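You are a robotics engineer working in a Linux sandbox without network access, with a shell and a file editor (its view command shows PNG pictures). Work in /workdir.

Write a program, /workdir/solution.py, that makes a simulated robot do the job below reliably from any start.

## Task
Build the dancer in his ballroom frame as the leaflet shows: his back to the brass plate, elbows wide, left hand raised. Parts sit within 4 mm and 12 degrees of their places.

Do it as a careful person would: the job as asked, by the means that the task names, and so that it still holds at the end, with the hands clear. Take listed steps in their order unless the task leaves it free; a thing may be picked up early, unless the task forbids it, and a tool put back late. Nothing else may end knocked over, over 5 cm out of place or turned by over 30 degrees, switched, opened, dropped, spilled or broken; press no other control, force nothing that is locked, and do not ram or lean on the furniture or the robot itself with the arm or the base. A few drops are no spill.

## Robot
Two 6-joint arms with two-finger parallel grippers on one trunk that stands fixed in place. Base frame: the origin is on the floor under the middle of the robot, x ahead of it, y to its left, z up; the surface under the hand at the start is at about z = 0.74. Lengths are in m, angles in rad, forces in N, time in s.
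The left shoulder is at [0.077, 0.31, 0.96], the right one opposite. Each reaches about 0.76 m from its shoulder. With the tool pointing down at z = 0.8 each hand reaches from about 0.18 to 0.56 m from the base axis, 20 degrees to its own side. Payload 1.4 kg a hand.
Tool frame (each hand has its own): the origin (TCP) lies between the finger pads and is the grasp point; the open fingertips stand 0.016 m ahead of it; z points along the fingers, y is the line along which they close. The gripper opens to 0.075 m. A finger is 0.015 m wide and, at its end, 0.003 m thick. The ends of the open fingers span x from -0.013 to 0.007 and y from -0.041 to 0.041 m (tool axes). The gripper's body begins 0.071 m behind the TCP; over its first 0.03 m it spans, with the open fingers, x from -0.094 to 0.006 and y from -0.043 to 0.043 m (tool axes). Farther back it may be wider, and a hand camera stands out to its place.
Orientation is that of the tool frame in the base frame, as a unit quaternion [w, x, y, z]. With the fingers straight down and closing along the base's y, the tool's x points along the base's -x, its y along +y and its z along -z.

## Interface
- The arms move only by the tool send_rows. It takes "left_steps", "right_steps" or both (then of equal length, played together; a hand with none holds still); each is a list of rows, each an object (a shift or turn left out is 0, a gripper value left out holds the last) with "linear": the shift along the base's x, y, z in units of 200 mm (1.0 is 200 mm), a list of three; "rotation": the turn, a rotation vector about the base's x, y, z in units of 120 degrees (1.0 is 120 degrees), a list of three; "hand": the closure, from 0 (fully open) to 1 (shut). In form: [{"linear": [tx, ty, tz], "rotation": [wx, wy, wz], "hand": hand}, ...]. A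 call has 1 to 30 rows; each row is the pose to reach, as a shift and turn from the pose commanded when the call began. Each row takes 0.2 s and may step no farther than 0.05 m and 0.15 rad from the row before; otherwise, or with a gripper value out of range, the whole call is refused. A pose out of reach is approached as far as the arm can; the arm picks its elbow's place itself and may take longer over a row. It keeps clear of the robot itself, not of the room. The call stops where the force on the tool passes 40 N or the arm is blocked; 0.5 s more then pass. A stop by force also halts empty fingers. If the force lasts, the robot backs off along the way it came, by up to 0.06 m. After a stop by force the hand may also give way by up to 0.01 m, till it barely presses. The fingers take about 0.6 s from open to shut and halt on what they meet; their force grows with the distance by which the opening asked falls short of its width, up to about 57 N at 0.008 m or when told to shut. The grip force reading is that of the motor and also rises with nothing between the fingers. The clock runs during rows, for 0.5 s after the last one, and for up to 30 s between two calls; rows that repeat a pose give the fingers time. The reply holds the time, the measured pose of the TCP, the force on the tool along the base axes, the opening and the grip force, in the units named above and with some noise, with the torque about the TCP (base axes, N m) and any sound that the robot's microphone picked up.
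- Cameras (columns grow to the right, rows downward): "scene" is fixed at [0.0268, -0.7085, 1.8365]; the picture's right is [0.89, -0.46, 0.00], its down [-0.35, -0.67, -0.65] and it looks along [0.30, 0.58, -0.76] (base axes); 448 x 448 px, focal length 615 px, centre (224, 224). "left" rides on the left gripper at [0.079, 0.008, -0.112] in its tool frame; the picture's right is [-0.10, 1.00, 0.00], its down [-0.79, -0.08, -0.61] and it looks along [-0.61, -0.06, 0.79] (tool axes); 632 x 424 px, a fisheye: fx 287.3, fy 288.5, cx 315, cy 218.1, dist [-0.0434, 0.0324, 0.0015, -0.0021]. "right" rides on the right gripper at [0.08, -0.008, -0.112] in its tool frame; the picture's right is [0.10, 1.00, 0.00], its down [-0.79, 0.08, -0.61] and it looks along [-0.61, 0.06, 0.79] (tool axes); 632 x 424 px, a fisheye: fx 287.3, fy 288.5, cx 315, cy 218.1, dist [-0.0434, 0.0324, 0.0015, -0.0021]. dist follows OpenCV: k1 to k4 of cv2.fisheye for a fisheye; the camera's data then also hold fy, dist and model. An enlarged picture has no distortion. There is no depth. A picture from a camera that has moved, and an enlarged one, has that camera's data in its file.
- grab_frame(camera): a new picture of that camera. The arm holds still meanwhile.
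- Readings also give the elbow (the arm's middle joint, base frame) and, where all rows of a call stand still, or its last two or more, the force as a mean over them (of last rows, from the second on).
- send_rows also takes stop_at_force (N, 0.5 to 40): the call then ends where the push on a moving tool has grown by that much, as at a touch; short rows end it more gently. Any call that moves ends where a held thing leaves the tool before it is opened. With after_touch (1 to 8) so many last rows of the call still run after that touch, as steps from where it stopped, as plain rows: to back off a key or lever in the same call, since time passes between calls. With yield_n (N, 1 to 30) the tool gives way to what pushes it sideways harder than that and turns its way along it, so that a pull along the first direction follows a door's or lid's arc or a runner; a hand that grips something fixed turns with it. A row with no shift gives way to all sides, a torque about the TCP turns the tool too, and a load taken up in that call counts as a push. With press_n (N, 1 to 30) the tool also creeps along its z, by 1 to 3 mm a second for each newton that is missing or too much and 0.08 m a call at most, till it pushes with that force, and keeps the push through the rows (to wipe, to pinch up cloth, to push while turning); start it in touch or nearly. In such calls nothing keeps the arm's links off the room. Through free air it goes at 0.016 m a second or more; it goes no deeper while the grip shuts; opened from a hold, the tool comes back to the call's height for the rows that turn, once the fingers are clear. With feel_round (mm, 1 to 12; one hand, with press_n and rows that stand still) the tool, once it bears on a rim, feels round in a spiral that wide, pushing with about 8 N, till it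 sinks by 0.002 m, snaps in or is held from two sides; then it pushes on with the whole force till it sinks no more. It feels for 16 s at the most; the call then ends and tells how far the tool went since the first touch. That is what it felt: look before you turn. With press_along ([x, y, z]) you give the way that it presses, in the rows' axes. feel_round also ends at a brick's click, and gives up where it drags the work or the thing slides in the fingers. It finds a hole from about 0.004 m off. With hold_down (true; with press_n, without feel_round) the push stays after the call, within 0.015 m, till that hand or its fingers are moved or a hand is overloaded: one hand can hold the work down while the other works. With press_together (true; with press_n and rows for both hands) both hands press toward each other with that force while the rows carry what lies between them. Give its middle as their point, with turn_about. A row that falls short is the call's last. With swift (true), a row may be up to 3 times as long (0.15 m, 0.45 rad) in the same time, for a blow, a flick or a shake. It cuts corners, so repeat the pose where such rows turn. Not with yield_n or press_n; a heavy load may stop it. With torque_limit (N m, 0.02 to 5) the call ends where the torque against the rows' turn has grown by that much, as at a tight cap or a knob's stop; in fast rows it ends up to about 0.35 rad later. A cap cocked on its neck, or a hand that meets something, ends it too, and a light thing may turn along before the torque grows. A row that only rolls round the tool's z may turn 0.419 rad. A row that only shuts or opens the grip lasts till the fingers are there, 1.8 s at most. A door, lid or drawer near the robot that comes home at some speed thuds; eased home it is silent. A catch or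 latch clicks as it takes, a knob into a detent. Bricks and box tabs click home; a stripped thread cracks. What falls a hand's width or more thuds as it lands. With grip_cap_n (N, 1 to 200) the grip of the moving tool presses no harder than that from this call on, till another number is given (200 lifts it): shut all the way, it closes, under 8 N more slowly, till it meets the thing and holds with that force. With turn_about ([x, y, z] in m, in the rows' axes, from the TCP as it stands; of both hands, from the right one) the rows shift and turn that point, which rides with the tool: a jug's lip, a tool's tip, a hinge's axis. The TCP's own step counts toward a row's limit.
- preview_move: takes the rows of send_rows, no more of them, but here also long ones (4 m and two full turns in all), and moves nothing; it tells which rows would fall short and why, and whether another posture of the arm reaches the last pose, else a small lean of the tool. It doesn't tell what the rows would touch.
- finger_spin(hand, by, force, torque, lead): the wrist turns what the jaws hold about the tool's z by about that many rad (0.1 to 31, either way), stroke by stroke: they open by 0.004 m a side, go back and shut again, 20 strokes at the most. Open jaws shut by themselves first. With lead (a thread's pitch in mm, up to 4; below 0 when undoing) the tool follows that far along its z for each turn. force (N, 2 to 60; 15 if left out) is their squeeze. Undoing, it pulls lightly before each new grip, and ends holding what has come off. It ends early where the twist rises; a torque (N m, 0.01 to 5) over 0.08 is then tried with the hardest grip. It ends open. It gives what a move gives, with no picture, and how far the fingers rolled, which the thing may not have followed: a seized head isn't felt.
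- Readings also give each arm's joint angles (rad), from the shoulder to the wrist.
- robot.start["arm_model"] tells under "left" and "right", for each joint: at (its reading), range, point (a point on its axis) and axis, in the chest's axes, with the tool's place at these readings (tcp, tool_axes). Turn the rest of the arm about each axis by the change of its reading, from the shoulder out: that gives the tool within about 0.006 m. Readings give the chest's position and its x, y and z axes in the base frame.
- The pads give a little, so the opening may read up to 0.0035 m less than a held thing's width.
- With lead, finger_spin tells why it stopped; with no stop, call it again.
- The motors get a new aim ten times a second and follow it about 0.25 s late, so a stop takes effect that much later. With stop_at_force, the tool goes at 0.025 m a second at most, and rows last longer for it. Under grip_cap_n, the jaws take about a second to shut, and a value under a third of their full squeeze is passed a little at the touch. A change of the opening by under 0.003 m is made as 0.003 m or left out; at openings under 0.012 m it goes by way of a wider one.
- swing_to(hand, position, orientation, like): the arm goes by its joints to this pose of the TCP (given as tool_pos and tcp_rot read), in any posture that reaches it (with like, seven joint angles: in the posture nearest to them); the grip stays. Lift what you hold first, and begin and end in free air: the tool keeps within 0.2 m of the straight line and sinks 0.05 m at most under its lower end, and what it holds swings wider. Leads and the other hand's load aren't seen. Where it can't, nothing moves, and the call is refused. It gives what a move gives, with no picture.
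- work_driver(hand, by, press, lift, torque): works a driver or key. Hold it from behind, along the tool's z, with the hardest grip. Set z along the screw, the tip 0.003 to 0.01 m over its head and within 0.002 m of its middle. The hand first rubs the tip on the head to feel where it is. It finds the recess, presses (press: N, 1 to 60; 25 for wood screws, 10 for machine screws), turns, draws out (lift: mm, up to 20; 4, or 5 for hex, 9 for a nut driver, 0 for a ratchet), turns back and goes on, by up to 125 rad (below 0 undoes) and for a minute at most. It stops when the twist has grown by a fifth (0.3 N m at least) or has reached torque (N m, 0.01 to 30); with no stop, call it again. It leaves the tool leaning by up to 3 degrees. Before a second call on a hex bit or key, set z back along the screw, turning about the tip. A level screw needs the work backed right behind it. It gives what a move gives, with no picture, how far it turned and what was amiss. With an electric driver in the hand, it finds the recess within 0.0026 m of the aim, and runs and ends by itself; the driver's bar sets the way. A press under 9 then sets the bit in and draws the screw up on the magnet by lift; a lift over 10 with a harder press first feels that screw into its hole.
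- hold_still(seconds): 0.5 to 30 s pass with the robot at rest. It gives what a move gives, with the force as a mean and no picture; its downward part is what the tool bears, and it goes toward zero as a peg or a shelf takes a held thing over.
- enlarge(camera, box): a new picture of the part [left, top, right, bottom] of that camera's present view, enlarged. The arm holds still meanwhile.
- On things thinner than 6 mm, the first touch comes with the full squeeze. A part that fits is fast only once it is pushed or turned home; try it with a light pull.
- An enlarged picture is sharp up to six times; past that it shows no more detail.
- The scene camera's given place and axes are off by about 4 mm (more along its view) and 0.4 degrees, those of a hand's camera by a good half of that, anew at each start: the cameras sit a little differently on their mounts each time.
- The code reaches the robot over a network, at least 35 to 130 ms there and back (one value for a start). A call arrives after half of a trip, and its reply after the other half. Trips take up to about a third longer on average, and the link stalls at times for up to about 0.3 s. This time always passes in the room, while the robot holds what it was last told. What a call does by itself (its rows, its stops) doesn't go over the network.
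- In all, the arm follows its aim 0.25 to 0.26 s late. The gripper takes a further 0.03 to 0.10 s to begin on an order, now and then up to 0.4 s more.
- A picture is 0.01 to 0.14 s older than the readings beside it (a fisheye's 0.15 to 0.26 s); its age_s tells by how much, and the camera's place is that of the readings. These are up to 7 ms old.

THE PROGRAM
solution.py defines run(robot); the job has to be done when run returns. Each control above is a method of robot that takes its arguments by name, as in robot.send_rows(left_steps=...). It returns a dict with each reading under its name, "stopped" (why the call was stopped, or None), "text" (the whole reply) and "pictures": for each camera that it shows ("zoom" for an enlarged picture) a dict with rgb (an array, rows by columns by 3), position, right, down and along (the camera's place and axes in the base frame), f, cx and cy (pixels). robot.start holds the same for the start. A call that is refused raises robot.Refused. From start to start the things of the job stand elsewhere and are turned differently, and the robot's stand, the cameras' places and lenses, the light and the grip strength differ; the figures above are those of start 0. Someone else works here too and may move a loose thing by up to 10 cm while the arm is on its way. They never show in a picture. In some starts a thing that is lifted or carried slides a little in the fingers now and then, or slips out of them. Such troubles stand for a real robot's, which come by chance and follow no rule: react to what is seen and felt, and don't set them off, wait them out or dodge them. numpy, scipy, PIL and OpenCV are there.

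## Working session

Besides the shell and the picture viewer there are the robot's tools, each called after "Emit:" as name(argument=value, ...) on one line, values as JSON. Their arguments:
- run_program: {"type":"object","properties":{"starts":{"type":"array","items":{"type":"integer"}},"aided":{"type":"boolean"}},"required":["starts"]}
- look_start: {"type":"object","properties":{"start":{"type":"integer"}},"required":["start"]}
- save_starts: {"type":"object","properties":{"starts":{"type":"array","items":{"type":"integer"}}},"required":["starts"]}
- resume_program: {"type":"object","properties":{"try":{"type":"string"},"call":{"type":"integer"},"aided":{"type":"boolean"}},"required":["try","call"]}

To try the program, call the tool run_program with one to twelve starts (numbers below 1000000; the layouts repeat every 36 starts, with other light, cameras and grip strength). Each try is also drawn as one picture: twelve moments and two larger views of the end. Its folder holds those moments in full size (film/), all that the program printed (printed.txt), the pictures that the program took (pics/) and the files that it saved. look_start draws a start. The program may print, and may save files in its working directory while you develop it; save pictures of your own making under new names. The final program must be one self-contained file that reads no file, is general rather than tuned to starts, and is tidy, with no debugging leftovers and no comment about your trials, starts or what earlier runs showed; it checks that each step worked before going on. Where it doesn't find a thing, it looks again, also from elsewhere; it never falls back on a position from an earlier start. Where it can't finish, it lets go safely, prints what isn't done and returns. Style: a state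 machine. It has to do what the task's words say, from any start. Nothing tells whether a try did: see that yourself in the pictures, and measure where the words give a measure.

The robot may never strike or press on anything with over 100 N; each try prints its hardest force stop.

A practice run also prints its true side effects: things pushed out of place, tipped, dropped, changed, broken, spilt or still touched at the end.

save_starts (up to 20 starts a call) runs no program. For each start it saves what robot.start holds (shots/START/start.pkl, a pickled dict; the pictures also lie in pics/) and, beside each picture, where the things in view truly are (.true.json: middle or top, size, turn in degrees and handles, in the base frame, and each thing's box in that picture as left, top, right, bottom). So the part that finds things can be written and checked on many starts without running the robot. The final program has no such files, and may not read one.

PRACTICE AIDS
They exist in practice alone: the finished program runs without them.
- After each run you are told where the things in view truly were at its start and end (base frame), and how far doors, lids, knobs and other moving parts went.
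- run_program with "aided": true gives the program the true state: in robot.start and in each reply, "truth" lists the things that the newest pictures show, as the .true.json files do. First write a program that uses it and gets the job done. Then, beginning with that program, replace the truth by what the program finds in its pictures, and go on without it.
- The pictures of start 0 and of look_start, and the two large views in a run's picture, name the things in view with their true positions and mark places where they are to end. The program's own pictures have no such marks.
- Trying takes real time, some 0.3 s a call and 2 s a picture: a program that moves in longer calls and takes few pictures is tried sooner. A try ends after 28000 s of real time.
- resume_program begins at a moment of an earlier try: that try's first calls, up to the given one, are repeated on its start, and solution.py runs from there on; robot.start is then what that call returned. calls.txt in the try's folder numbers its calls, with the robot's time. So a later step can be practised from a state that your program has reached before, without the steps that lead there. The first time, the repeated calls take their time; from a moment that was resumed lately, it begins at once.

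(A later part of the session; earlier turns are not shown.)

```bash
cd /workdir/dev; cat f_space.py g_arm.py h_room.py
```

```text
from e_belief import *


# ---------------------------------------------------------------- free space

FAR = 25 * MM
BALL_LINKS = np.array([ball[0] for ball in BALLS])
BALL_CENTRES = np.array([[*np.multiply(ball[1], MM), 1] for ball in BALLS])
BALL_RADII = np.array([ball[2] for ball in BALLS]) * MM
BALL_SHAPES = [Shape(lathe(BLACK, [(-r, r * 0.4), (-r * 0.5, r * 0.9), (r * 0.5, r * 0.9), (r, r * 0.4)], count=8))
               for r in BALL_RADII / MM]


def ball_centres(side, q):
    frames = np.stack(links(side, q), -3)
    return np.einsum('...kij,kj->...ki', frames[..., BALL_LINKS, :3, :], BALL_CENTRES)


def jaw(side, opening):
    """The pose of a finger in its tool's axes."""
    return pose(position=np.multiply.outer(side * np.asarray(opening) / 2, EY))


def hand_outline(tool, opening):
    """The shapes of a hand, with their poses."""
    return [(FINGERS[side], tool @ jaw(side, opening)) for side in (1, -1)] + [(PALM, tool)]


class Space:
    """The table top and a set of obstacles (shape and pose), and how far a hand keeps from them."""

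    def __init__(self, obstacles, mats=None, balls=None):
        self.mats, self.balls = mats, balls
        self.bundles = np.concatenate([apply(T, shape.cloud()) for shape, T in obstacles]).astype(np.float32)
        self.centres = (self.bundles.min(1) + self.bundles.max(1)) / 2
        self.radii = np.linalg.norm(self.bundles - self.centres[:, None], axis=-1).max(1)
        self.tree = None

    def off_mats(self, points):
        """How far points lie beside the nearer mat (negative over it)."""
        return np.minimum(*[(np.abs((points[..., :2] - T[:2, 3]) @ T[:2, :2]) - MAT_HALF).max(-1) for T in self.mats])

    def ground(self, points, border=2 * MM):
        """The height of the table or mat under points."""
        return TABLE_HEIGHT + MAT_HEIGHT * (self.off_mats(points) < border)

    def above(self, shape, poses):
        """How high a shape keeps above the table and the mats."""
        points = apply(poses, shape.hull)
        return (points[..., 2] - self.ground(points)).min(-1)

    def apart(self, shape, poses, limit=FAR):
        """The distance between a shape, in each of its poses, and the obstacles."""
        out = np.full(len(poses), limit)
        for first in range(0, len(poses), 100):
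            back = inverse(poses[first:first + 100]).astype(np.float32)
            outside = (np.abs(apply(back, self.centres) - shape.middle) - shape.half).max(-1)
            which, bundle = np.nonzero(outside < self.radii + limit)
            if len(which):
                local = self.bundles[bundle] @ back[which, :3, :3].transpose(0, 2, 1) + back[which, None, :3, 3]
                np.minimum.at(out, first + which, shape.distance(local).min(1))
        return out

    def clear(self, shape, poses, limit=FAR):
        apart = self.apart(shape, poses, limit)
        return apart if self.mats is None else np.minimum(apart, self.above(shape, poses))

    def hand_clear(self, tools, opening, limit=FAR):
        """The clearance of a hand. Its body has to keep farther off than its fingers, which may come close to the table."""
        jaws = [(SOLID_FINGERS[side], tools @ jaw(side, opening)) for side in (1, -1)]
        out = np.full(len(tools), limit)
        if self.mats is not None:
            out = np.min([out, self.above(PALM, tools) - 4 * MM] + [3 * self.above(*finger) + 2 * MM for finger in jaws], 0)
        for shape, poses, margin in [(*finger, 0) for finger in jaws] + [(PALM, tools, 4 * MM)]:
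            k = out > -5 * MM
            out[k] = np.minimum(out[k], self.apart(shape, poses[k], limit + margin) - margin)
        return out

    def arm_clear(self, side, tools, others=None):
        """The clearance of the arm's links from the room, and of links and hand from the balls of the other arm."""
        others = self.balls if others is None else others
        self.tree = self.tree or cKDTree(self.bundles.reshape(-1, 3)[::2])
        balls = ball_centres(side, solve_joints(side, tools))
        centres, radii = balls[:, 3:], BALL_RADII[3:]
        apart = np.minimum(self.tree.query(centres, distance_upper_bound=0.1)[0], centres[..., 2] - TABLE_HEIGHT - MAT_HEIGHT)
        out = (apart - radii).min(1) - 8 * MM
        if others is not None:
            links_apart = np.linalg.norm(centres[:, :, None] - others, axis=-1) - radii[:, None] - BALL_RADII
            local = apply(inverse(tools), others)
            hand_apart = np.minimum(PALM.depth(local), HAND_ROOM.depth(local)) - BALL_RADII
            out = np.minimum(out, np.minimum(links_apart.min((1, 2)), hand_apart.min(1)) - 15 * MM)
        own = apply(inverse(tools), balls[:, :5])
        return np.minimum(out, (np.minimum(PALM.depth(own), HAND_ROOM.depth(own)) - BALL_RADII[:5]).min(1))
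from f_space import *


# ---------------------------------------------------------------- one arm

class Setback(Exception):
    """A step didn't work. The job then looks again and plans anew."""


def tool_reading(reply, side):
    w, x, y, z = reply[side + '_tcp_rot']
    return pose(Rotation.from_quat([x, y, z, w]).as_matrix(), reply[side + '_tool_pos'])


class Arm:
    """Moves one arm, and keeps its readings, its camera and what it holds."""
    STICKING = np.array([3, 8, 7, 5, 5, 4]) * 1e-3    # how far a joint's command must lead before the joint moves
    NOTICE = np.array([0.5, 0.7, 0.7, 1.0, 1.2, 2.5]) * 1e-3    # smaller errors of a joint are left alone

    def __init__(self, robot, side, belief):
        self.robot, self.side, self.belief = robot, side, belief
        self.hand, self.mount = Hand(side), Estimate(np.eye(4))
        belief.restart(self.hand, np.diag(Hand.SPREAD ** 2))
        belief.restart(self.mount, np.diag(np.repeat([2 * MM, 0.003], 3) ** 2))
        self.fingers = [Thing('finger', FINGERS[s], np.eye(4), self.hand) for s in (1, -1)]
        self.held, self.shaken = None, False
        self.note(robot.start)
        self.aim = self.read
        self.grey = np.array([4.8, 0.04, -0.04], np.float32)    # the table's colour in this camera
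        self.lens = Picture(robot.start['pictures'][side])
        self.camera = inverse(self.read) @ self.lens.read

    @property
    def tool(self):
        return self.hand.T

    @property
    def lead(self):
        """How far the commanded joints are ahead of the read ones."""
        return solve_joints(self.side, self.aim) - self.hand.q

    def outline(self, tool):
        """The shapes, with their poses, that cover the arm and its hand in a tool pose."""
        centres = ball_centres(self.side, solve_joints(self.side, tool))
        return hand_outline(tool, self.opening) + list(zip(BALL_SHAPES, pose(position=centres)))

    def note(self, reply):
        self.opening, self.force = reply[self.side + '_opening'], np.array(reply[self.side + '_ft_force'])
        for s, finger in zip((1, -1), self.fingers):
            finger.T = jaw(s, self.opening)
        self.note_pose(tool_reading(reply, self.side))

    def note_pose(self, read):
        self.read = read
        self.belief.moved(self.hand, solve_joints(self.side, read))

    def send(self, aims, opening=None, **options):
        """Plays commanded poses, one a row."""
        for part in np.array_split(aims, (len(aims) + 29) // 30):
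            turns = turn_vector(part[:, :3, :3] @ self.aim[:3, :3].T) / (120 * DEG)
            shifts = (part[:, :3, 3] - self.aim[:3, 3]) / 0.2
            grip = {} if opening is None else {'hand': float(np.clip(1 - opening / WIDEST, 0, 1))}
            rows = [dict(linear=shift.tolist(), rotation=rotation.tolist(), **grip) for shift, rotation in zip(shifts, turns)]
            try:
                reply = self.robot.send_rows(**{self.side + '_steps': rows}, **options)
            except self.robot.Refused as refusal:
                raise Setback(f'the {self.side} arm refused a move: {refusal}')
            self.note(reply)
            self.aim, self.shaken = part[-1], True
            if reply['stopped'] or gap(self.aim, self.read)[0] > 0.03:
                self.aim = self.read
                raise Setback(f'the {self.side} arm stopped short: {reply["stopped"]}')

    def rows_to(self, start, end, pace):
        """Poses along a straight line of the joints, which begins and ends gently."""
        fine = forward(self.side, np.linspace(start, end, 30))
        shifts, turns = gap(fine[1:], fine[:-1])
        rows = np.append(0, np.cumsum(np.maximum(shifts / 0.045, turns / 0.14) / pace + 1e-9))
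        count = int(rows[-1]) + (3 if rows[-1] > 0.8 else 1)
        k = np.arange(count) + 0.5
        steps = np.minimum(np.minimum(k, count - k) / 2, 1)
        share = np.interp(np.cumsum(steps) / steps.sum() * rows[-1], rows, np.linspace(0, 1, 30))
        return forward(self.side, start + share[:, None] * (end - start))

    def follow(self, route, pace=1.0, opening=None):
        """Goes through joint readings."""
        route = [solve_joints(self.side, self.aim)] + list(route)
        self.send(np.concatenate([self.rows_to(a, b, pace) for a, b in zip(route, route[1:])]), opening)

    def step(self, goal, most=3.0):
        """One short move to a true pose; each joint's command leads by what its friction takes.
        most: the largest lead, in multiples of that, and so the hardest push."""
        q = self.hand.joints(goal)
        way, lead = np.sign(q - self.hand.q), self.lead
        wanted = way * np.clip(way * lead, self.STICKING, most * self.STICKING)
        aim = forward(self.side, q + np.where(np.abs(q - self.hand.q) > self.NOTICE, wanted, lead + self.hand.q - q))
        shift, angle = gap(self.aim, aim)
        count = int(max(shift / 0.008, angle / 0.05)) + 1
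        self.send(between(self.aim, aim, np.arange(1, count + 1) / count))

    def miss(self, goal, point=(0, 0, 0)):
        """How far a point of the tool is from where it would be in the goal, with a share for the tilt."""
        return np.linalg.norm(apply(goal, point) - apply(self.tool, point)) + 0.02 * gap(goal, self.tool)[1]

    def glide(self, goal, stride=0.012, within=1.0 * MM, tries=4, point=(0, 0, 0)):
        """Goes straight to a true pose, correcting on the way; tells whether it got there."""
        start = self.tool
        shift, angle = gap(start, goal)
        count = int(max(shift, angle * 0.1) / stride) + 1
        for stop in between(start, goal, np.arange(1, count) / count) if count > 1 else ():
            self.step(stop)
        for _ in range(tries):
            if self.miss(goal, point) < within:
                break
            self.step(goal)
        return self.miss(goal, point) < within + 2 * MM

    def grip(self, opening, **options):
        self.send(self.aim[None], opening, **options)

    def picture(self, data):
        picture = Picture(data)
        self.note_pose(picture.read @ inverse(self.camera))
        picture.chain = [self.hand, Node(self.camera), self.mount, Node(np.eye(4), [0.4 * MM, 0.002])]
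        picture.blockers = [(finger.shape, finger.chain) for finger in self.fingers] + [(RAILS, [self.hand])]
        picture.grey = self.grey
        return picture

    def faces(self, point):
        seen = apply(inverse(self.tool @ self.camera), point)
        return bool(seen[2] > 0.6 * np.linalg.norm(seen) and self.lens.contains(self.lens.pixels(seen), 25))

    def settle(self):
        """Waits till the camera, whose pictures come late, has been at rest."""
        if self.shaken:
            time.sleep(0.35)
        self.shaken = False

    def frame(self):
        self.settle()
        return self.picture(self.robot.grab_frame(camera=self.side)['pictures'][self.side])

    def zoom(self, point, width):
        """An enlarged picture that spans the width around a point of the room."""
        seen = apply(inverse(self.tool @ self.camera @ self.mount.T), point)
        rim = seen + ring(oval(width / 2, width / 2), 0) @ frame(seen, EX).T
        wanted = rim[:, :2] / rim[:, 2:].clip(0.2 * np.linalg.norm(seen))
        middle = self.lens.pixels(np.append((wanted.min(0) + wanted.max(0)) / 2, 1))
        for half in range(30, 200, 2):
            corners = np.clip(middle + square(half), 0, self.lens.size).astype(int)
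            rays = self.lens.rays(corners)
            if np.ptp(rays[:, :2] / rays[:, 2:], axis=0).max() > np.ptp(wanted, axis=0).max() and np.ptp(corners, axis=0).min() > 30:
                break
        self.settle()
        reply = self.robot.enlarge(camera=self.side, box=corners[2].tolist() + corners[0].tolist())
        return self.picture(reply['pictures']['zoom'])
from g_arm import *


# ---------------------------------------------------------------- the room: looking and getting about

def sphere(count):
    k = np.arange(count) + 0.5
    z, around = 1 - 2 * k / count, k * np.pi * (3 - 5 ** 0.5)
    return np.stack([np.sqrt(1 - z * z) * np.cos(around), np.sqrt(1 - z * z) * np.sin(around), z], 1)


PLAY, GRIP_PLAY = (1.5 * MM, 1.5 * MM, 0.05, 0.05), (2 * MM, 0.7 * MM, 0.04, 0.08)
REST = {'left': np.array([0.7, -0.45, 0.2, 1.2, 0, 0]), 'right': np.array([-0.7, -0.45, 0.2, 1.2, 0, 0])}


class Room:
    """Both arms and everything that they know of."""

    def __init__(self, robot):
        self.robot, self.belief, self.random = robot, Belief(), np.random.default_rng(0)
        self.arms = [Arm(robot, side, self.belief) for side in ('left', 'right')]
        self.table = Estimate(pose(position=(0.4, 0.13, TABLE_HEIGHT)))
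        self.belief.restart(self.table, np.diag(np.square([0.1, 0.1, 1e-4, 2e-4, 2e-4, 0.01])))
        self.mats = [self.add('mat', MAT, shifted(self.table.T, side * MAT_OFFSET * EY), (6 * MM, 1e-4, 2e-4, 0.025), self.table)
                     for side in (1, -1)]
        self.stands = [Thing('stands', shape, np.eye(4), mat) for shape, mat in zip(STANDS, self.mats)]
        self.basket = Thing('basket', BASKET, np.eye(4), self.table)
        self.beam = Thing('beam', BEAM, np.eye(4))
        self.leaflet = self.plinth = None
        self.parts, self.unknown = [], []

    def other(self, arm):
        return self.arms[arm is self.arms[0]]

    def holder(self, part):
        return next((arm for arm in self.arms if arm.held is part), None)

    @property
    def things(self):
        found = [thing for thing in (self.leaflet, self.plinth) if thing]
        return self.mats + self.stands + [self.basket, self.beam] + found + self.parts

    def mat_near(self, point):
        return self.mats[int(point[1] < self.table.T[1, 3])]

    def add(self, kind, shape, T, play, carrier=None):
        carrier = carrier or self.mat_near(T[:3, 3])
        thing = Thing(kind, shape, inverse(carrier.pose) @ T, carrier)
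        self.belief.restart(thing, thing.scatter(*play))
        return thing

    def assume(self, part, T, carrier):
        """Takes a part to be in about this pose, whatever was known before."""
        part.put(T, carrier)
        held = isinstance(carrier, Hand)
        self.belief.restart(part, part.scatter(*GRIP_PLAY, carrier.T[:3, 1]) if held else part.scatter(*PLAY))

    # ------------------------------------------------------------ looking

    def snap(self, arm, point=None, width=None):
        """A whole picture, or an enlarged one around a point."""
        picture, other = arm.frame() if point is None else arm.zoom(point, width), self.other(arm)
        picture.blockers += [(finger.shape, finger.chain) for finger in other.fingers]
        picture.blockers += [(shape, [Node(T)]) for shape, T in other.outline(other.tool)[2:] if picture.may_show(shape, T)]
        return picture

    def views(self, pictures, things):
        """For each picture, those of the things that it may show, and what else may hide them."""
        views = []
        for picture in pictures:
            near = [thing for thing in dict.fromkeys(self.things + things) if picture.may_show(thing.shape, thing.pose)]
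            views.append((picture, [(t.shape, t.chain) for t in near if t in things],
                          [(t.shape, t.chain) for t in near if t not in things and t.kind != 'mat']))
        return views

    def observe(self, pictures, things, reach, count=160, least=0.25):
        """Fits things to pictures and learns from those whose contours are there. Gives each one's support,
        or None where too little of it is in view."""
        verdict = dict.fromkeys(things)
        while things:
            fit = self.belief.propose(self.views(pictures, things), reach, count)
            for thing in things:
                share, points = fit.support(thing)
                verdict[thing] = share if points >= 12 else None
            absent = [thing for thing in things if verdict[thing] is not None and verdict[thing] < least]
            if not absent:
                self.belief.accept(fit)
                break
            fit.undo()
            things = [thing for thing in things if thing not in absent]
        return verdict

    def track(self, thing, pictures):
        """Learns from a loose thing in pictures, and follows it if it has shifted a little. False if it is gone."""
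        for shift in (0, 0.01):
            self.belief.loosen(thing, thing.scatter(shift, 0, 0, 10 * shift))
            share = self.observe(pictures, [thing], 5 * MM + 2 * shift, least=0.45)[thing]
            if share is None or share >= 0.45:
                return True
        return False

    def replace(self, old, kind, shape, T):
        """Puts a large thing at a new pose, if there is one."""
        if T is None:
            return old
        if old is None:
            return self.add(kind, shape, T, (4 * MM, 0.2 * MM, 0.001, 0.03), self.table)
        old.put(T, self.table)
        self.belief.restart(old, old.scatter(4 * MM, 0.2 * MM, 0.001, 0.03))
        return old

    def keep(self, picture, arm):
        """Fixes a picture to the table as it is now, for use after the arm has gone on."""
        if self.plinth:
            picture.blockers.append((PLINTH, self.plinth.chain))
        return picture.freeze(self.mats[self.arms.index(arm)])

    # ------------------------------------------------------------ getting about

    def space(self, arm=None, without=(), extra=()):
        """What an arm has to keep clear of; without an arm, the room alone."""
        hands = [a.hand for a in self.arms if arm is None or a is arm]
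        obstacles = [(t.shape, t.pose) for t in self.things + self.unknown if t not in without and t.carrier not in hands]
        mats = [mat.pose for mat in self.mats]
        if arm is None:
            return Space(obstacles + list(extra), mats)
        other = self.other(arm)
        obstacles += hand_outline(other.tool, other.opening)
        return Space(obstacles + list(extra), mats, ball_centres(other.side, solve_joints(other.side, other.tool)))

    def clearance(self, arm, space, tools):
        """How far the arm, as it is now and with what it holds, would keep from everything."""
        out = np.minimum(space.hand_clear(tools, arm.opening), space.arm_clear(arm.side, tools))
        return out if arm.held is None else np.minimum(out, space.clear(arm.held.shape, tools @ arm.held.T))

    def route(self, arm, goal, space):
        """Stops (joint readings) on a free way to a tool pose, or None."""
        ends, rest = np.stack([arm.tool, goal]), REST[arm.side]
        lifts = np.array([0.03, 0.06, 0.1, 0.16])[:, None]
        near = [shifted(np.repeat(T[None], 4, 0), lifts * way) for T in ends
                for way in (EZ, -T[:3, 2], unit(BASE[arm.side] + 0.3 * EZ - T[:3, 3]))]
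        q = arm.hand.joints(np.concatenate([ends] + near))
        mixed = q[0] + self.random.random((40, 1)) * (q[1] - q[0])
        mixed[:, 1:4] += self.random.random((40, 1)) * (rest[1:4] - mixed[:, 1:4])
        q = np.concatenate([q, mixed + self.random.normal(size=(40, 6)) * 0.15, [rest]])
        tools = arm.hand.true(q)
        clear = self.clearance(arm, space, tools)
        keep = (slack(q) > 0.03) & (clear > min(clear[:2].min() + 4 * MM, 18 * MM))
        keep[:2] = True
        q, tools = q[keep], tools[keep]
        shifts, turns = gap(tools[:, None], tools)
        costs = np.maximum(np.maximum(shifts / 0.045, turns / 0.14), np.abs(q[:, None] - q).max(-1) / 0.14) + 3
        checked = set()
        for _ in range(200):
            before = dijkstra(costs, indices=0, return_predecessors=True)[1]
            if before[1] < 0:
                return None
            path = [1]
            while path[0]:
                path.insert(0, before[path[0]])
            for a, b in zip(path, path[1:]):
                if (a, b) not in checked:
                    on_way = arm.hand.true(np.linspace(q[a], q[b], int(costs[a, b] * 4)))
                    shift, angle = gap(on_way[:, None], ends)
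                    needed = np.minimum((clear[:2] - 2 * MM + 0.25 * (shift + 0.05 * angle)).min(1), 16 * MM)
                    if (self.clearance(arm, space, on_way) < needed).any():
                        costs[a, b] = costs[b, a] = 0
                        break
                    checked.add((a, b))
            else:
                return q[path[1:]]
        return None

    def travel(self, arm, goal, make_way=True):
        """Takes an arm to a tool pose; the other arm makes way where it has to."""
        stops = self.route(arm, goal, self.space(arm))
        if stops is None and make_way:
            self.park(self.other(arm))
            stops = self.route(arm, goal, self.space(arm))
        if stops is None:
            raise Setback(f'no free way for the {arm.side} arm')
        arm.follow(stops, 1.0 if arm.held is None else 0.8)

    def park(self, arm):
        if np.abs(arm.hand.q - REST[arm.side]).max() > 0.1:
            self.travel(arm, arm.hand.true(REST[arm.side]), make_way=False)

    def viewpoints(self, arm, points, distance, dislike, space, covers):
        """Tool poses, best first, from which the arm's camera sees the points past the covers.
        dislike: the cost of each direction from the points to the camera."""
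        count, target = 6000, points.mean(0)
        ways = sphere(count * 2)[:int(count * 1.15)][self.random.permutation(int(count * 1.15))[:count]]
        far, roll = self.random.uniform(0.9, 1.9, count), self.random.uniform(0, 2 * np.pi, count)
        up, aside = self.random.uniform(12, 30, count) * DEG, self.random.uniform(-20, 20, count) * DEG
        axes = frame(-ways, [0.3, 0.9, 0.1]) @ about(2, roll) @ about(1, aside) @ about(0, -up)
        tools = pose(axes, target + ways * (distance * far)[:, None]) @ inverse(arm.camera)
        q = arm.hand.joints(tools, rough=True)
        cost = dislike(ways) + 1.5 * np.abs(far - 1) + 0.3 * np.abs(q - arm.hand.q).max(1) + np.abs(up - 18 * DEG) + 0.5 * np.abs(aside)
        cost[(slack(q) < 0.06) | (tools[:, 2, 3] < TABLE_HEIGHT + 0.035)] = np.inf
        order = np.argsort(cost)[:min(400, np.isfinite(cost).sum())]
        found = []
        for batch in np.array_split(order, 8):
            for k in batch[self.clearance(arm, space, tools[batch]) > 17 * MM] if len(batch) else ():
                eye = (tools[k] @ arm.camera)[:3, 3]
                own = [(finger.shape, tools[k] @ finger.T) for finger in arm.fingers]
                found.append((cost[k] + 4 * hidden(points, eye, covers + own).mean(), k))
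                if len(found) >= 25:
                    break
            if len(found) >= 25:
                break
        return [(cost, tools[k]) for cost, k in sorted(found)[:4]]

    def visit(self, arm, points, distance, dislike, work=(), subject=None):
        """Takes an arm's camera to where it sees the points; tells whether there was such a place.
        work: tool poses that the other arm is about to take; the view is meant for the first."""
        other = self.other(arm)
        covers = [(t.shape, t.pose) for t in self.things if t.kind != 'mat' and t.carrier is not arm.hand and t is not subject]
        covers += other.outline(work[0] if len(work) else other.tool)
        later = self.space(arm, extra=[item for tool in work for item in other.outline(tool)])
        space = self.space(arm) if len(work) else later
        for _, tool in self.viewpoints(arm, points, distance, dislike, later, covers):
            stops = self.route(arm, tool, space)
            if stops is not None:
                arm.follow(stops)
                return True
        return False
```

```bash
cd /workdir/dev; cat i_match.py j_find.py
```

```text
from h_room import *


# ---------------------------------------------------------------- finding shapes in pictures

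def scan(pictures, poses, points, paints, weights):
    """How well probe points show their paints in each pose; a negative weight asks for another paint."""
    probes, score = apply(poses, points), np.zeros(len(poses))
    for picture in pictures:
        pixels = picture.project(probes)
        match = looks_like(picture.sample(pixels, 1), paints) - 0.4
        score += (match * picture.open_at(pixels)) @ weights
    return score


def flat_poses(base, xs, ys, yaws=(0,)):
    x, y, yaw = grid(xs, ys, yaws)
    return base @ pose(about(2, yaw), np.stack([x, y, 0 * x], 1))


def flat(T):
    """The nearest pose that stands level on the table."""
    return pose(about(2, np.arctan2(T[1, 0], T[0, 0])), [T[0, 3], T[1, 3], TABLE_HEIGHT])


def sharp_edges(values, floor):
    """How surely each pixel lies on a sharp edge, and twice the angle of that edge's normal."""
    gx, gy = (cv2.Sobel(values, -1, *order, scale=0.25) * np.float32([1, 1.3, 1.3]) for order in ((1, 0), (0, 1)))
    cosine, sine = (cv2.GaussianBlur(product.sum(-1), (0, 0), 0.9) for product in (gx * gx - gy * gy, 2 * gx * gy))
    strength = np.sqrt(np.hypot(cosine, sine))
    sharp = np.square((strength - 0.6 * cv2.blur(strength, (9, 9)) - 0.4 * cv2.erode(strength, np.ones((7, 7)))).clip(0))
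    return sharp / (sharp + (floor + np.percentile(strength, 30)) ** 2), np.arctan2(sine, cosine)


PART_PAINTS = np.array([GREY, BLACK, WHITE, WOOD, RED])
WAYS = sphere(150)
CELLS, BINS, EDGE_POINTS, FACE_POINTS = 14, 8, 56, 24


def evidence(pictures, points):
    """For each paint of the parts, how much the pictures tell of an unknown thing at the points."""
    total, count = np.zeros((len(points), len(PART_PAINTS))), np.full(len(points), 0.6)
    for picture in pictures:
        pixels = picture.project(points)
        seen = np.flatnonzero(picture.open_at(pixels))
        if len(seen):
            level = int(picture.fisheye is None)
            values = picture.levels()[level] - picture.grey
            free = cv2.resize(picture.bare.astype(np.uint8), values.shape[1::-1], interpolation=cv2.INTER_NEAREST)
            distance = cv2.distanceTransform((sharp_edges(values, 0.022)[0] * free < 0.5).astype(np.uint8), cv2.DIST_L2, 3)
            column, row = (pixels[seen] / 2 ** level).astype(int).T
            scale = picture.scale(apply(inverse(picture.pose), points[seen]))
            weight = (scale / 2000).clip(0.2, 1)
            near = np.exp(-(distance[row, column].clip(max=1000) * 2 ** level / scale / (7 * MM)) ** 2)
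            total[seen] += looks_like(values[row, column, None], PART_PAINTS) * (near * weight)[:, None]
            count[seen] += weight
    return total / count[:, None]


def even(count, wanted):
    return np.linspace(0, max(count - 1, 0), wanted).round().astype(int)


@functools.cache
def sketches(shape):
    """From each of the ways: points of the contour and of the faces, the contour's normals, the faces' paints, weights."""
    skin, normals, paints = shape.skin(shape.radius / 8)
    found = []
    for way in WAYS:
        eye = shape.middle + 0.35 * way
        contour = shape.contour(eye, shape.radius / CELLS)
        facing = np.flatnonzero((normals @ way > 0.4) & ~shape.hides(skin, eye) & (paints <= RED))
        facing = facing if len(facing) else np.flatnonzero(paints <= RED)
        edge, face = even(len(contour['points']), EDGE_POINTS), facing[even(len(facing), FACE_POINTS)]
        weights = np.where(contour['kinds'][edge] == CREASE, 0.5, 1) * len(contour['points']) / EDGE_POINTS
        found.append((np.concatenate([contour['points'][edge], skin[face]]) - shape.middle, contour['across'][edge],
                      paints[face], np.append(weights, np.full(FACE_POINTS, 0.5 * weights.sum() / FACE_POINTS))))
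    return [np.array(column, np.float32) for column in zip(*found)]


@functools.cache
def rests(shape):
    """The directions (own axes) that can point up when the shape lies on a table, and how steady it is then."""
    cloud = np.random.default_rng(0).uniform(-1, 1, (6000, 3)) * shape.half + shape.middle
    centre = cloud[shape.depth(cloud) < 0].mean(0)
    hull, ups = ConvexHull(shape.hull), sphere(3000)
    ups = np.concatenate([-hull.equations[:, :3], ups])
    heights = -((shape.hull - centre) @ ups.T).min(0)
    found = []
    for k in np.argsort(heights[:len(hull.equations)]):
        angles = np.arccos((ups @ ups[k]).clip(-1, 1))
        if heights[k] <= heights[angles < 6 * DEG].min() + 0.1 * MM and all(ups[k] @ up < np.cos(12 * DEG) for up in found):
            found.append(ups[k])
    return np.array(found)


@functools.cache
def attitudes(shape):
    """Rotations that cover all the ways in which a shape may lie, and a bonus for the steady ones."""
    steady, others = rests(shape), sphere(130)
    ups = np.concatenate([steady, others[(others @ steady.T).max(1) < np.cos(9 * DEG)]])
    level = np.swapaxes(frame(ups, [0.8, 0.5, 0.33]), 1, 2)
    rotations = about(2, np.arange(28) * 2 * np.pi / 28) @ level[:, None]
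    return rotations.reshape(-1, 3, 3).astype(np.float32), np.repeat(np.arange(len(ups)) < len(steady), 28)


def patch(picture, centre, axes, cell, half):
    """Maps of edges by direction and of paints, across the view around a point. They are positive where they agree."""
    steps = (np.arange(4 * half + 2) - 2 * half - 0.5) * cell / 2
    pixels = picture.project(centre + steps[None, :, None] * axes[:, 0] + steps[:, None, None] * axes[:, 1])
    stride = np.linalg.norm(pixels[2 * half, 2 * half] - pixels[2 * half, 2 * half + 1])
    values = picture.sample(pixels, int(np.clip(np.log2(stride) + 0.3, 0, 4)))
    worth, angle = sharp_edges(values, 0.012 * min(stride, 1) ** 0.5)
    edges = worth[..., None] * (0.5 + 0.5 * np.cos(angle[..., None] - np.arange(BINS, dtype=np.float32) * 2 * np.pi / BINS)) ** 3
    edges = cv2.GaussianBlur(cv2.dilate(edges, np.ones((3, 3))), (0, 0), 1.3)
    maps = np.dstack([edges * 1.3 - 0.35, looks_like(values[:, :, None], PART_PAINTS) - 0.55]) * picture.open_at(pixels)[..., None]
    return cv2.resize(maps.astype(np.float32), (2 * half + 1, 2 * half + 1), interpolation=cv2.INTER_AREA)


def guesses(shape, pictures, spot, space, lifts, count):
    """The best rough poses, with their scores, of a shape that lies near a spot."""
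    rotations, steady = attitudes(shape)
    points, across, paints, weights = sketches(shape)
    cell = shape.radius / CELLS
    low = -(rotations[:, 2] @ (shape.hull - shape.middle).T).min(1)
    floor = np.append(spot[:2], space.ground(spot + square(0.4 * shape.radius) @ np.eye(2, 3)).min())
    centre = floor + np.median(low) * EZ
    reach = np.arange(-6, 6.1, 1.2) * cell
    offsets = np.stack(grid(reach, reach, lifts), 1)
    total = np.zeros((len(rotations), len(offsets)), np.float32)
    for picture in pictures:
        way = unit(picture.pose[:3, 3] - centre)
        axes = frame(-way, [0.3, 0.9, 0.1]).astype(np.float32)
        k = ((way @ rotations) @ WAYS.T).argmax(1)
        flat = np.swapaxes(rotations, 1, 2) @ axes[:, :2]
        cells = np.rint((points[k] @ flat + ((low - np.median(low))[:, None] * axes[2, :2])[:, None]) / cell).astype(np.int32)
        normals = across[k] @ flat
        bins = np.rint(np.arctan2(normals[..., 1], normals[..., 0]) * BINS / np.pi).astype(np.int32) % BINS
        shifts, which = np.unique(np.rint(offsets @ axes[:, :2] / cell).astype(int), axis=0, return_inverse=True)
        inner = int(np.abs(cells).max())
        side, half = 2 * inner + 1, inner + int(np.abs(shifts).max())
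        maps = patch(picture, centre, axes, cell, half)
        windows = np.stack([maps[y:y + side, x:x + side].ravel() for x, y in shifts + half - inner], 1)
        index = ((cells[..., 1] + inner) * side + cells[..., 0] + inner) * maps.shape[2] \
            + np.hstack([bins, BINS + paints[k].astype(np.int32)])
        templates = csr_matrix((weights[k].ravel(), index.ravel(), np.arange(len(k) + 1) * index.shape[1]), (len(k), len(windows)))
        total += (templates @ windows)[:, which.ravel()]
    best = total.argmax(1)
    scores = total[np.arange(len(best)), best] * (1 + 0.08 * steady) * cell / MM / len(pictures)
    poses = pose(rotations, floor + offsets[best] + low[:, None] * EZ) @ pose(position=-shape.middle)
    found = []
    for _ in range(count):
        k = scores.argmax()
        found.append((scores[k], poses[k]))
        scores[gap(poses, poses[k])[1] < 35 * DEG] = -np.inf
    return found


class Match:
    """A shape fitted to pictures from a rough pose. Its score (mm) is the length of contour that they bear out."""

    def __init__(self, shape, T, pictures, blockers, space, play=1.0):
        self.shape, self.pictures, self.blockers = shape, pictures, blockers
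        centred = Node(T @ pose(position=shape.middle), np.array([0.2 * shape.radius, 0.25]) * play)
        chain = [centred, Node(pose(position=-shape.middle))]
        views = [(picture, [(shape, chain)], blockers) for picture in pictures]
        fit = Fit(views, ladder(max(0.2 * shape.radius * play, 2 * MM)), 110)
        self.T = chained(chain)
        self.judge(fit, space)
        fit.undo()

    def judge(self, fit, space):
        shape, shown = self.shape, [trace for trace in fit.traces if trace.count > 8]
        self.score = self.share = 0.0
        if shown:
            supports = np.concatenate([trace.support() for trace in shown])
            weights = np.concatenate([np.where(t.found['kinds'] == CREASE, 0.5, 1) * t.spacing / MM for t in shown])
            self.share = float(supports @ weights / weights.sum())
            self.paint = np.mean([self.painted(trace.picture) for trace in shown])
            self.hover = min(space.above(shape, self.T), max(space.apart(shape, self.T[None])[0], 0)) if space else 0
            self.score = (self.share - 0.3 + 0.4 * (self.paint - 0.7) - 25 * max(abs(self.hover) - 3 * MM, 0)) \
                * weights.sum() / len(self.pictures)

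    def painted(self, picture):
        """How well the faces show their paints."""
        points, normals, paints = self.shape.skin(self.shape.radius / 8)
        eye = apply(inverse(self.T), picture.pose[:3, 3])
        facing = (np.sum(normals * unit(eye - points), 1) > 0.4) & ~self.shape.hides(points, eye)
        pixels = picture.project(apply(self.T, points[facing]))
        seen = picture.open_at(pixels)
        return looks_like(picture.sample(pixels[seen][None])[0], paints[facing][seen], (1.3, 1.2, 1.2)).mean() if seen.any() else 0.7
from i_match import *


# ---------------------------------------------------------------- finding the things of the job

KIT = ['shoe', 'shoe', 'shin', 'shin', 'thigh', 'thigh', 'pelvis', 'waist ring', 'waist ring', 'chest', 'left scapula',
       'right scapula', 'upper arm', 'upper arm', 'raised forearm', 'level forearm', 'raised hand', 'level hand', 'neck ring', 'head']
UNKNOWN = [Shape(block(GREY, (-220, 300), (-520, 520), (100, 110))), Shape(block(GREY, (-200, 200), (-200, 200), (110, 170))),
           Shape(Piece([ring([(140, 0), (300, 0), (450, 265), (290, 265)], y, axis=1) for y in (-520, -10)], PAPER))]


def variants(kind):
    """Moves, in a part's own axes, after which it looks much the same."""
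    shape = SHAPES[kind]
    yaws, flips = {'shin': ((0, 30, 60), 1), 'thigh': ((0, 30, 60), 1), 'neck ring': ((0, 30, 60), 1),
                   'pelvis': ((0,), 0), 'waist ring': ((0,), 0), 'left scapula': ((0,), 0), 'right scapula': ((0,), 0),
                   'chest': ((0, 180), 0), 'raised hand': ((0, 180), 0)}.get(kind, ((0, 180), 1))
    return [pose(about(2, yaw * DEG) @ about(0, flip * np.pi), shape.middle) @ pose(position=-shape.middle)
            for flip in range(flips + 1) for yaw in yaws]


class Finder:
    """Finds the table, the plinth, the leaflet and the parts."""

    def __init__(self, room):
        self.room = room
        self.greys = {arm: [] for arm in room.arms}

    def explain(self, pictures, without=()):
        """Masks what is known already."""
        room, space = self.room, self.room.space()
        for picture in pictures:
            things = [(t.shape, t.pose) for t in room.things
                      if t.kind != 'mat' and t not in without and picture.may_show(t.shape, t.pose)]
            points = picture.explain(things, TABLE_HEIGHT + MAT_HEIGHT / 2)
            local = apply(inverse(room.table.T), points)[..., :2]
            on_table = ((local > TABLE_LOW + 0.01) & (local < TABLE_HIGH - 0.01)).all(-1)
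            margin = 4 if picture.fisheye is None else 1
            picture.bare = ndimage.binary_erosion(picture.open, iterations=margin, border_value=1) \
                & on_table & (np.abs(space.off_mats(points)) > 8 * MM)

    def best_of(self, kind, shape, pictures, poses, reach):
        """Fits a large thing from several rough poses; gives the best fit's support and pose."""
        blockers = [(t.shape, t.chain) for t in self.room.things if t.kind not in ('mat', kind)]
        found = []
        for T in poses:
            node = Node(T, [0.02, 0.02, 0.002, 0.004, 0.004, 0.15])
            fit = Fit([(picture, [(shape, [node])], blockers) for picture in pictures if picture.may_show(shape, T)], ladder(reach))
            share, count = fit.support()
            found.append((share * min(count / 100, 1), flat(node.T)))
            fit.undo()
        return max(found, key=lambda item: item[0])

    def find_table(self, pictures):
        """Places the table by its green mats; tells whether they were there."""
        room = self.room
        poses = flat_poses(pose(position=TABLE_HEIGHT * EZ), np.arange(0.22, 0.6, 0.008), np.arange(-0.06, 0.32, 0.008))
        points = np.concatenate([apply(mat.T, MAT.skin(0.02)[0][::3]) for mat in room.mats])
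        for picture in pictures:
            picture.explain([(BEAM, np.eye(4))], TABLE_HEIGHT)
        room.table.T = poses[scan(pictures, poses, points, GREEN, np.ones(len(points))).argmax()]
        room.observe(pictures, room.mats, 0.035)
        return any((share or 0) > 0.3 for share in room.observe(pictures, room.mats, 0.006).values())

    def learn_grey(self, arm, picture):
        """Learns the table's colour in the arm's camera from a whole picture."""
        self.explain([picture])
        points = flat_poses(self.room.table.T, np.arange(-0.18, 0.18, 0.01), np.arange(-0.55, 0.55, 0.01))[:, :3, 3]
        pixels = picture.project(points[self.room.space().off_mats(points) > 0.015])
        pixels = pixels[picture.open_at(pixels)]
        if len(pixels) > 50:
            self.greys[arm].append(picture.sample(pixels[None], 1)[0] + arm.grey)
            arm.grey[:] = np.median(np.concatenate(self.greys[arm]), 0)

    def find_plinth(self, pictures):
        """The plinth's pose, from its brown top and its brass plate, or None."""
        self.explain(pictures, [self.room.plinth])
        x, y = grid(np.linspace(-96, 96, 13), np.linspace(-78, 78, 11))
        plate = np.linspace(-45, 45, 8)
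        points = np.stack([np.append(x, plate), np.append(y, 0 * plate - 49), np.full(len(x) + 8, 16)], 1) * MM
        inside = (np.abs(x) < 70) & (np.abs(y) < 55)
        outside = (np.abs(x) > 90) | (np.abs(y) > 70)
        paints, weights = np.repeat([BROWN, BRASS], [len(x), 8]), np.append(inside - 0.7 * outside, np.full(8, 4))
        poses = flat_poses(self.room.table.T, np.arange(-0.17, 0.2, 0.015), np.arange(-0.17, 0.18, 0.015))
        core = np.linalg.norm(points[:, :2], axis=1) < 0.06
        start = poses[scan(pictures, poses, points[core], BROWN, np.ones(core.sum())).argmax()]
        near = np.arange(-0.04, 0.041, 0.01)
        poses = flat_poses(start, near, near, np.arange(40) * 9 * DEG)
        share, T = self.best_of('plinth', PLINTH, pictures, poses[np.argsort(-scan(pictures, poses, points, paints, weights))[:3]], 0.015)
        plate_seen = scan(pictures, T[None], points[-8:], BRASS, np.ones(8))[0]
        return T if share > 0.4 and plate_seen > 1 else None

    def find_leaflet(self, pictures):
        """The leaflet's pose, from the white rim of its board, or None."""
        self.explain(pictures, [self.room.leaflet])
        up, across = np.linspace(8, 290, 12), np.linspace(-200, 200, 16)
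        rims = [(np.concatenate([up, up, 0 * across + inset]), np.concatenate([0 * up + 212 - inset, 0 * up - 212 + inset, across]))
                for inset in (8, -12)]
        along, y = np.concatenate(rims, 1)
        points = np.stack([along * 0.5, y, along * 0.866], 1) * MM
        poses = flat_poses(self.room.table.T, np.arange(0.14, 0.35, 0.01), np.arange(-0.34, -0.18, 0.01), np.arange(-18, 19, 3) * DEG)
        scores = scan(pictures, poses, points, PAPER, np.repeat([1, -0.6], len(y) // 2))
        share, T = self.best_of('leaflet', LEAFLET, pictures, poses[np.argsort(-scores)[:4]], 0.02)
        return T if share > 0.35 else None

    def sweep(self, arm, low, high, sides=3):
        """Enlarged and whole pictures that show the table between two corners (table axes) from several sides."""
        room = self.room
        cells = flat_poses(room.table.T, *[np.arange(a, b + 0.01, 0.04) for a, b in zip(low, high)])[:, :3, 3] + 0.02 * EZ
        cells = cells[cells[:, 0] > 0.172]
        near = np.linalg.norm(cells[:, None] - cells, axis=-1) < 0.1
        need, seen, pictures = np.full(len(cells), sides), [np.zeros_like(cells)], []
        for _ in range(5 * sides):
            for thing in filter(None, [room.basket, room.leaflet, room.plinth]):
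                need[thing.shape.depth(apply(inverse(thing.pose), cells - 0.018 * EZ)) < 5 * MM] = 0
            wants = near @ need.clip(0) ** 2 * (need > 0)
            if not wants.any() or (pictures and wants.max() < 3):
                break
            k = wants.argmax()
            wanted, before = near[k] & (need > 0), need.copy()
            earlier = np.array(seen)[:, k]
            if room.visit(arm, cells[wanted], 0.34, lambda ways: 3 * (0.85 - ways[:, 2]).clip(0) + crowding(ways, earlier, 0.5)):
                pictures.append(self.take_stock(arm, pictures))
                frame = pictures[-1]
                rays = frame.pose[:3, 3] - cells
                ways = unit(rays)
                good = frame.open_at(frame.project(cells)) & (ways[:, 2] > 0.6) & (np.linalg.norm(rays, axis=1) < 0.55) \
                    & (ways @ frame.pose[:3, 2] < -0.72) & (np.sum(np.array(seen) * ways, -1).max(0) < np.cos(0.25))
                while (counts := (near & good & (need > 0)).sum(1) * (1 + 0.5 * wanted)).max() > 3:
                    group = near[counts.argmax()] & good & (need > 0)
                    pictures.append(room.keep(room.snap(arm, (cells[group].min(0) + cells[group].max(0)) / 2, 0.24), arm))
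                    shown = good & pictures[-1].contains(pictures[-1].project(cells), 40)
                    seen.append(ways * shown[:, None])
                    need, good = need - shown, good & ~shown & ~group
            if (need == before)[wanted].mean() > 0.5:
                need -= wanted & (need == before)
        return pictures

    def take_stock(self, arm, earlier):
        """Takes a whole picture, which also tells of the hand, the plinth and the leaflet."""
        room = self.room
        picture = room.snap(arm)
        self.learn_grey(arm, picture)
        room.observe([picture], room.mats + room.stands, 0.012)
        room.observe([picture], arm.fingers, 3 * MM)
        if room.plinth is None or not room.track(room.plinth, [picture]):
            T = self.find_plinth([picture])
            room.plinth = room.replace(room.plinth, 'plinth', PLINTH, T)
            if room.plinth:
                room.track(room.plinth, [picture])
        frames = [p for p in earlier if p.fisheye is not None][-2:] + [picture]
        if room.leaflet is None or not room.track(room.leaflet, [picture]):
            room.leaflet = room.replace(room.leaflet, 'leaflet', LEAFLET, self.find_leaflet(frames)) 
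        self.explain([picture])
        return room.keep(picture, arm)

    def survey(self):
        """Finds everything; gives the kinds of the parts that it didn't find."""
        room = self.room
        pictures = [arm.picture(room.robot.start['pictures'][arm.side]) for arm in room.arms]
        for arm, picture in zip(room.arms, pictures):
            room.observe([picture], arm.fingers, 3 * MM)
        self.find_table(pictures)
        room.unknown = [Thing('unknown', shape, np.eye(4), room.table) for shape in UNKNOWN]
        pictures = []
        for arm, side in zip(room.arms, (1, -1)):
            room.park(room.other(arm))
            pictures += self.sweep(arm, (-0.17, min(side * 0.03, side * 0.47)), (0.23, max(side * 0.03, side * 0.47)))
        room.unknown = []
        self.search(pictures, KIT, (-0.185, -0.52), (0.28, 0.52))
        return pictures

    def spots(self, pictures, kinds, low, high, attempt):
        """For each kind, the places between two corners (table axes) where such a part is likeliest."""
        room, cell = self.room, 3 * MM
        axes = [np.arange(a, b, cell) for a, b in zip(low, high)]
        ground = flat_poses(room.table.T, *axes)[:, :3, 3]
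        ground[:, 2] = room.space().ground(ground, 0)
        levels = np.array([6, 16, 32, 55]) * MM
        volume = evidence(pictures, (ground + levels[:, None, None] * EZ).reshape(-1, 3)).reshape(4, len(axes[0]), len(axes[1]), -1)
        volume[:, ground[:, 0].reshape(volume.shape[1:3]) < 0.16] = 0
        found = {}
        for kind in dict.fromkeys(kinds):
            shape = SHAPES[kind]
            own = np.isin(PART_PAINTS, [piece.colour for piece in shape.pieces if piece.radius > 0.3 * shape.radius])
            layers = volume[..., own].sum(-1)
            plan = ndimage.gaussian_filter(layers[:2].sum(0) + 0.7 * layers[2:].sum(0), shape.radius / 4 / cell)
            peaks = np.flatnonzero((plan == ndimage.maximum_filter(plan, int(shape.radius / cell / 2) * 2 + 1)) & (plan > 0.12))
            rivals = sum(SHAPES[other].pieces[0].colour == shape.pieces[0].colour for other in kinds)
            found[kind] = ground[peaks[np.argsort(-plan.ravel()[peaks])[:rivals + 3 + 2 * attempt]]]
        return found

    def clearest(self, pictures, spot, radius, count=4):
        """The pictures that show a place best, from differing sides."""
        points = spot + np.concatenate([ring(oval(radius, radius, count=8), z) for z in (0.004, radius)]) * [0.7, 0.7, 1]
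        ways = unit(np.array([picture.pose[:3, 3] for picture in pictures]) - spot)
        worth = np.array([picture.open_at(picture.project(points)).mean() ** 2
                          * min(picture.scale(apply(inverse(picture.pose), spot)) / 2000, 1) for picture in pictures])
        chosen = []
        while len(chosen) < count and worth.max() > 0.08:
            k = worth.argmax()
            chosen.append(pictures[k])
            worth *= (np.arccos((ways @ ways[k]).clip(-1, 1)) / 0.3).clip(0.1, 1)
            worth[k] = 0
        return chosen

    def search(self, pictures, kinds, low, high):
        """Looks for parts of these kinds between two corners; adds those that it finds to the room, and gives them."""
        room, kinds, found = self.room, list(kinds), []
        for attempt in range(4):
            self.explain(pictures)
            space = room.space()
            blockers = [(t.shape, t.chain) for t in room.things if t.kind != 'mat']
            matches = []
            for kind, spots in self.spots(pictures, kinds, low, high, attempt).items():
                shape, rough = SHAPES[kind], []
                for spot in spots:
                    chosen = self.clearest(pictures, spot, shape.radius)
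                    lifts = np.arange(0, 9 if attempt < 2 else 50, 4) * MM
                    rough += [(*guess, chosen) for guess in guesses(shape, chosen, spot, space, lifts, 4)] if chosen else []
                rough.sort(key=lambda guess: -guess[0])
                matches += [(kind, Match(shape, T, chosen, blockers, space)) for _, T, chosen in rough[:(6 + 3 * attempt) * kinds.count(kind)]]
            new = []
            for kind, match in sorted(matches, key=lambda item: -item[1].score):
                if kind in kinds and match.share > 0.64 - 0.06 * attempt and match.score > 0 and not any(overlap(match.shape, match.T, t) for t in new):
                    match = self.polish(kind, match, space)
                    new.append(room.add(kind, match.shape, match.T, PLAY))
                    kinds.remove(kind)
            room.parts += new
            found += new
            if not kinds:
                break
        return found

    def examine(self, part, pictures, moves):
        """Settles the pose of a part from pictures of this moment; False if it isn't there.
        moves: other poses to try, in its own axes."""
        room, holder = self.room, self.room.holder(part)
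        fingers = [finger for arm in room.arms for finger in arm.fingers]
        self.explain(pictures, [part])
        blockers = [(t.shape, t.chain) for t in room.things if t.kind != 'mat' and t is not part]
        space = None if holder else room.space(without=[part])
        room.observe(pictures, fingers, 3 * MM)
        matches = [Match(part.shape, part.pose @ move, pictures, blockers, space, 0.8) for move in moves]
        best = max(matches, key=lambda match: match.score + 0.04 * abs(match.score) * (match is matches[0]))
        print('   examine',part.kind,' '.join(f'{m.share:.2f}/{m.score:.0f}' for m in matches),'moved',twist(inverse(part.pose)@best.T)*1000)
        if best.share < 0.45:
            return False
        room.assume(part, best.T, part.carrier)
        return (room.observe(pictures, [part] + fingers, 2.5 * MM)[part] or 0) > 0.4

    def polish(self, kind, match, space):
        """Tries the poses that look much like a match."""
        tried = [Match(match.shape, match.T @ move, match.pictures, match.blockers, space, 0.6) for move in variants(kind)]
        return max(tried + [match], key=lambda m: m.score)


def crowding(ways, earlier, width):
    """A cost for directions of view that lie near earlier ones."""
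    return 2 * (1 - np.arccos((ways @ np.reshape(earlier, (-1, 3)).T).clip(-1, 1)) / width).clip(0).sum(1)


def overlap(shape, T, thing):
    """Whether a shape in a pose takes up the room of a thing."""
    points = apply(inverse(thing.pose) @ T, shape.skin(shape.radius / 8)[0])
    back = apply(inverse(T) @ thing.pose, thing.shape.skin(thing.shape.radius / 8)[0])
    return max((thing.shape.distance(points) < 1 * MM).mean(), (shape.distance(back) < 1 * MM).mean()) > 0.08
```

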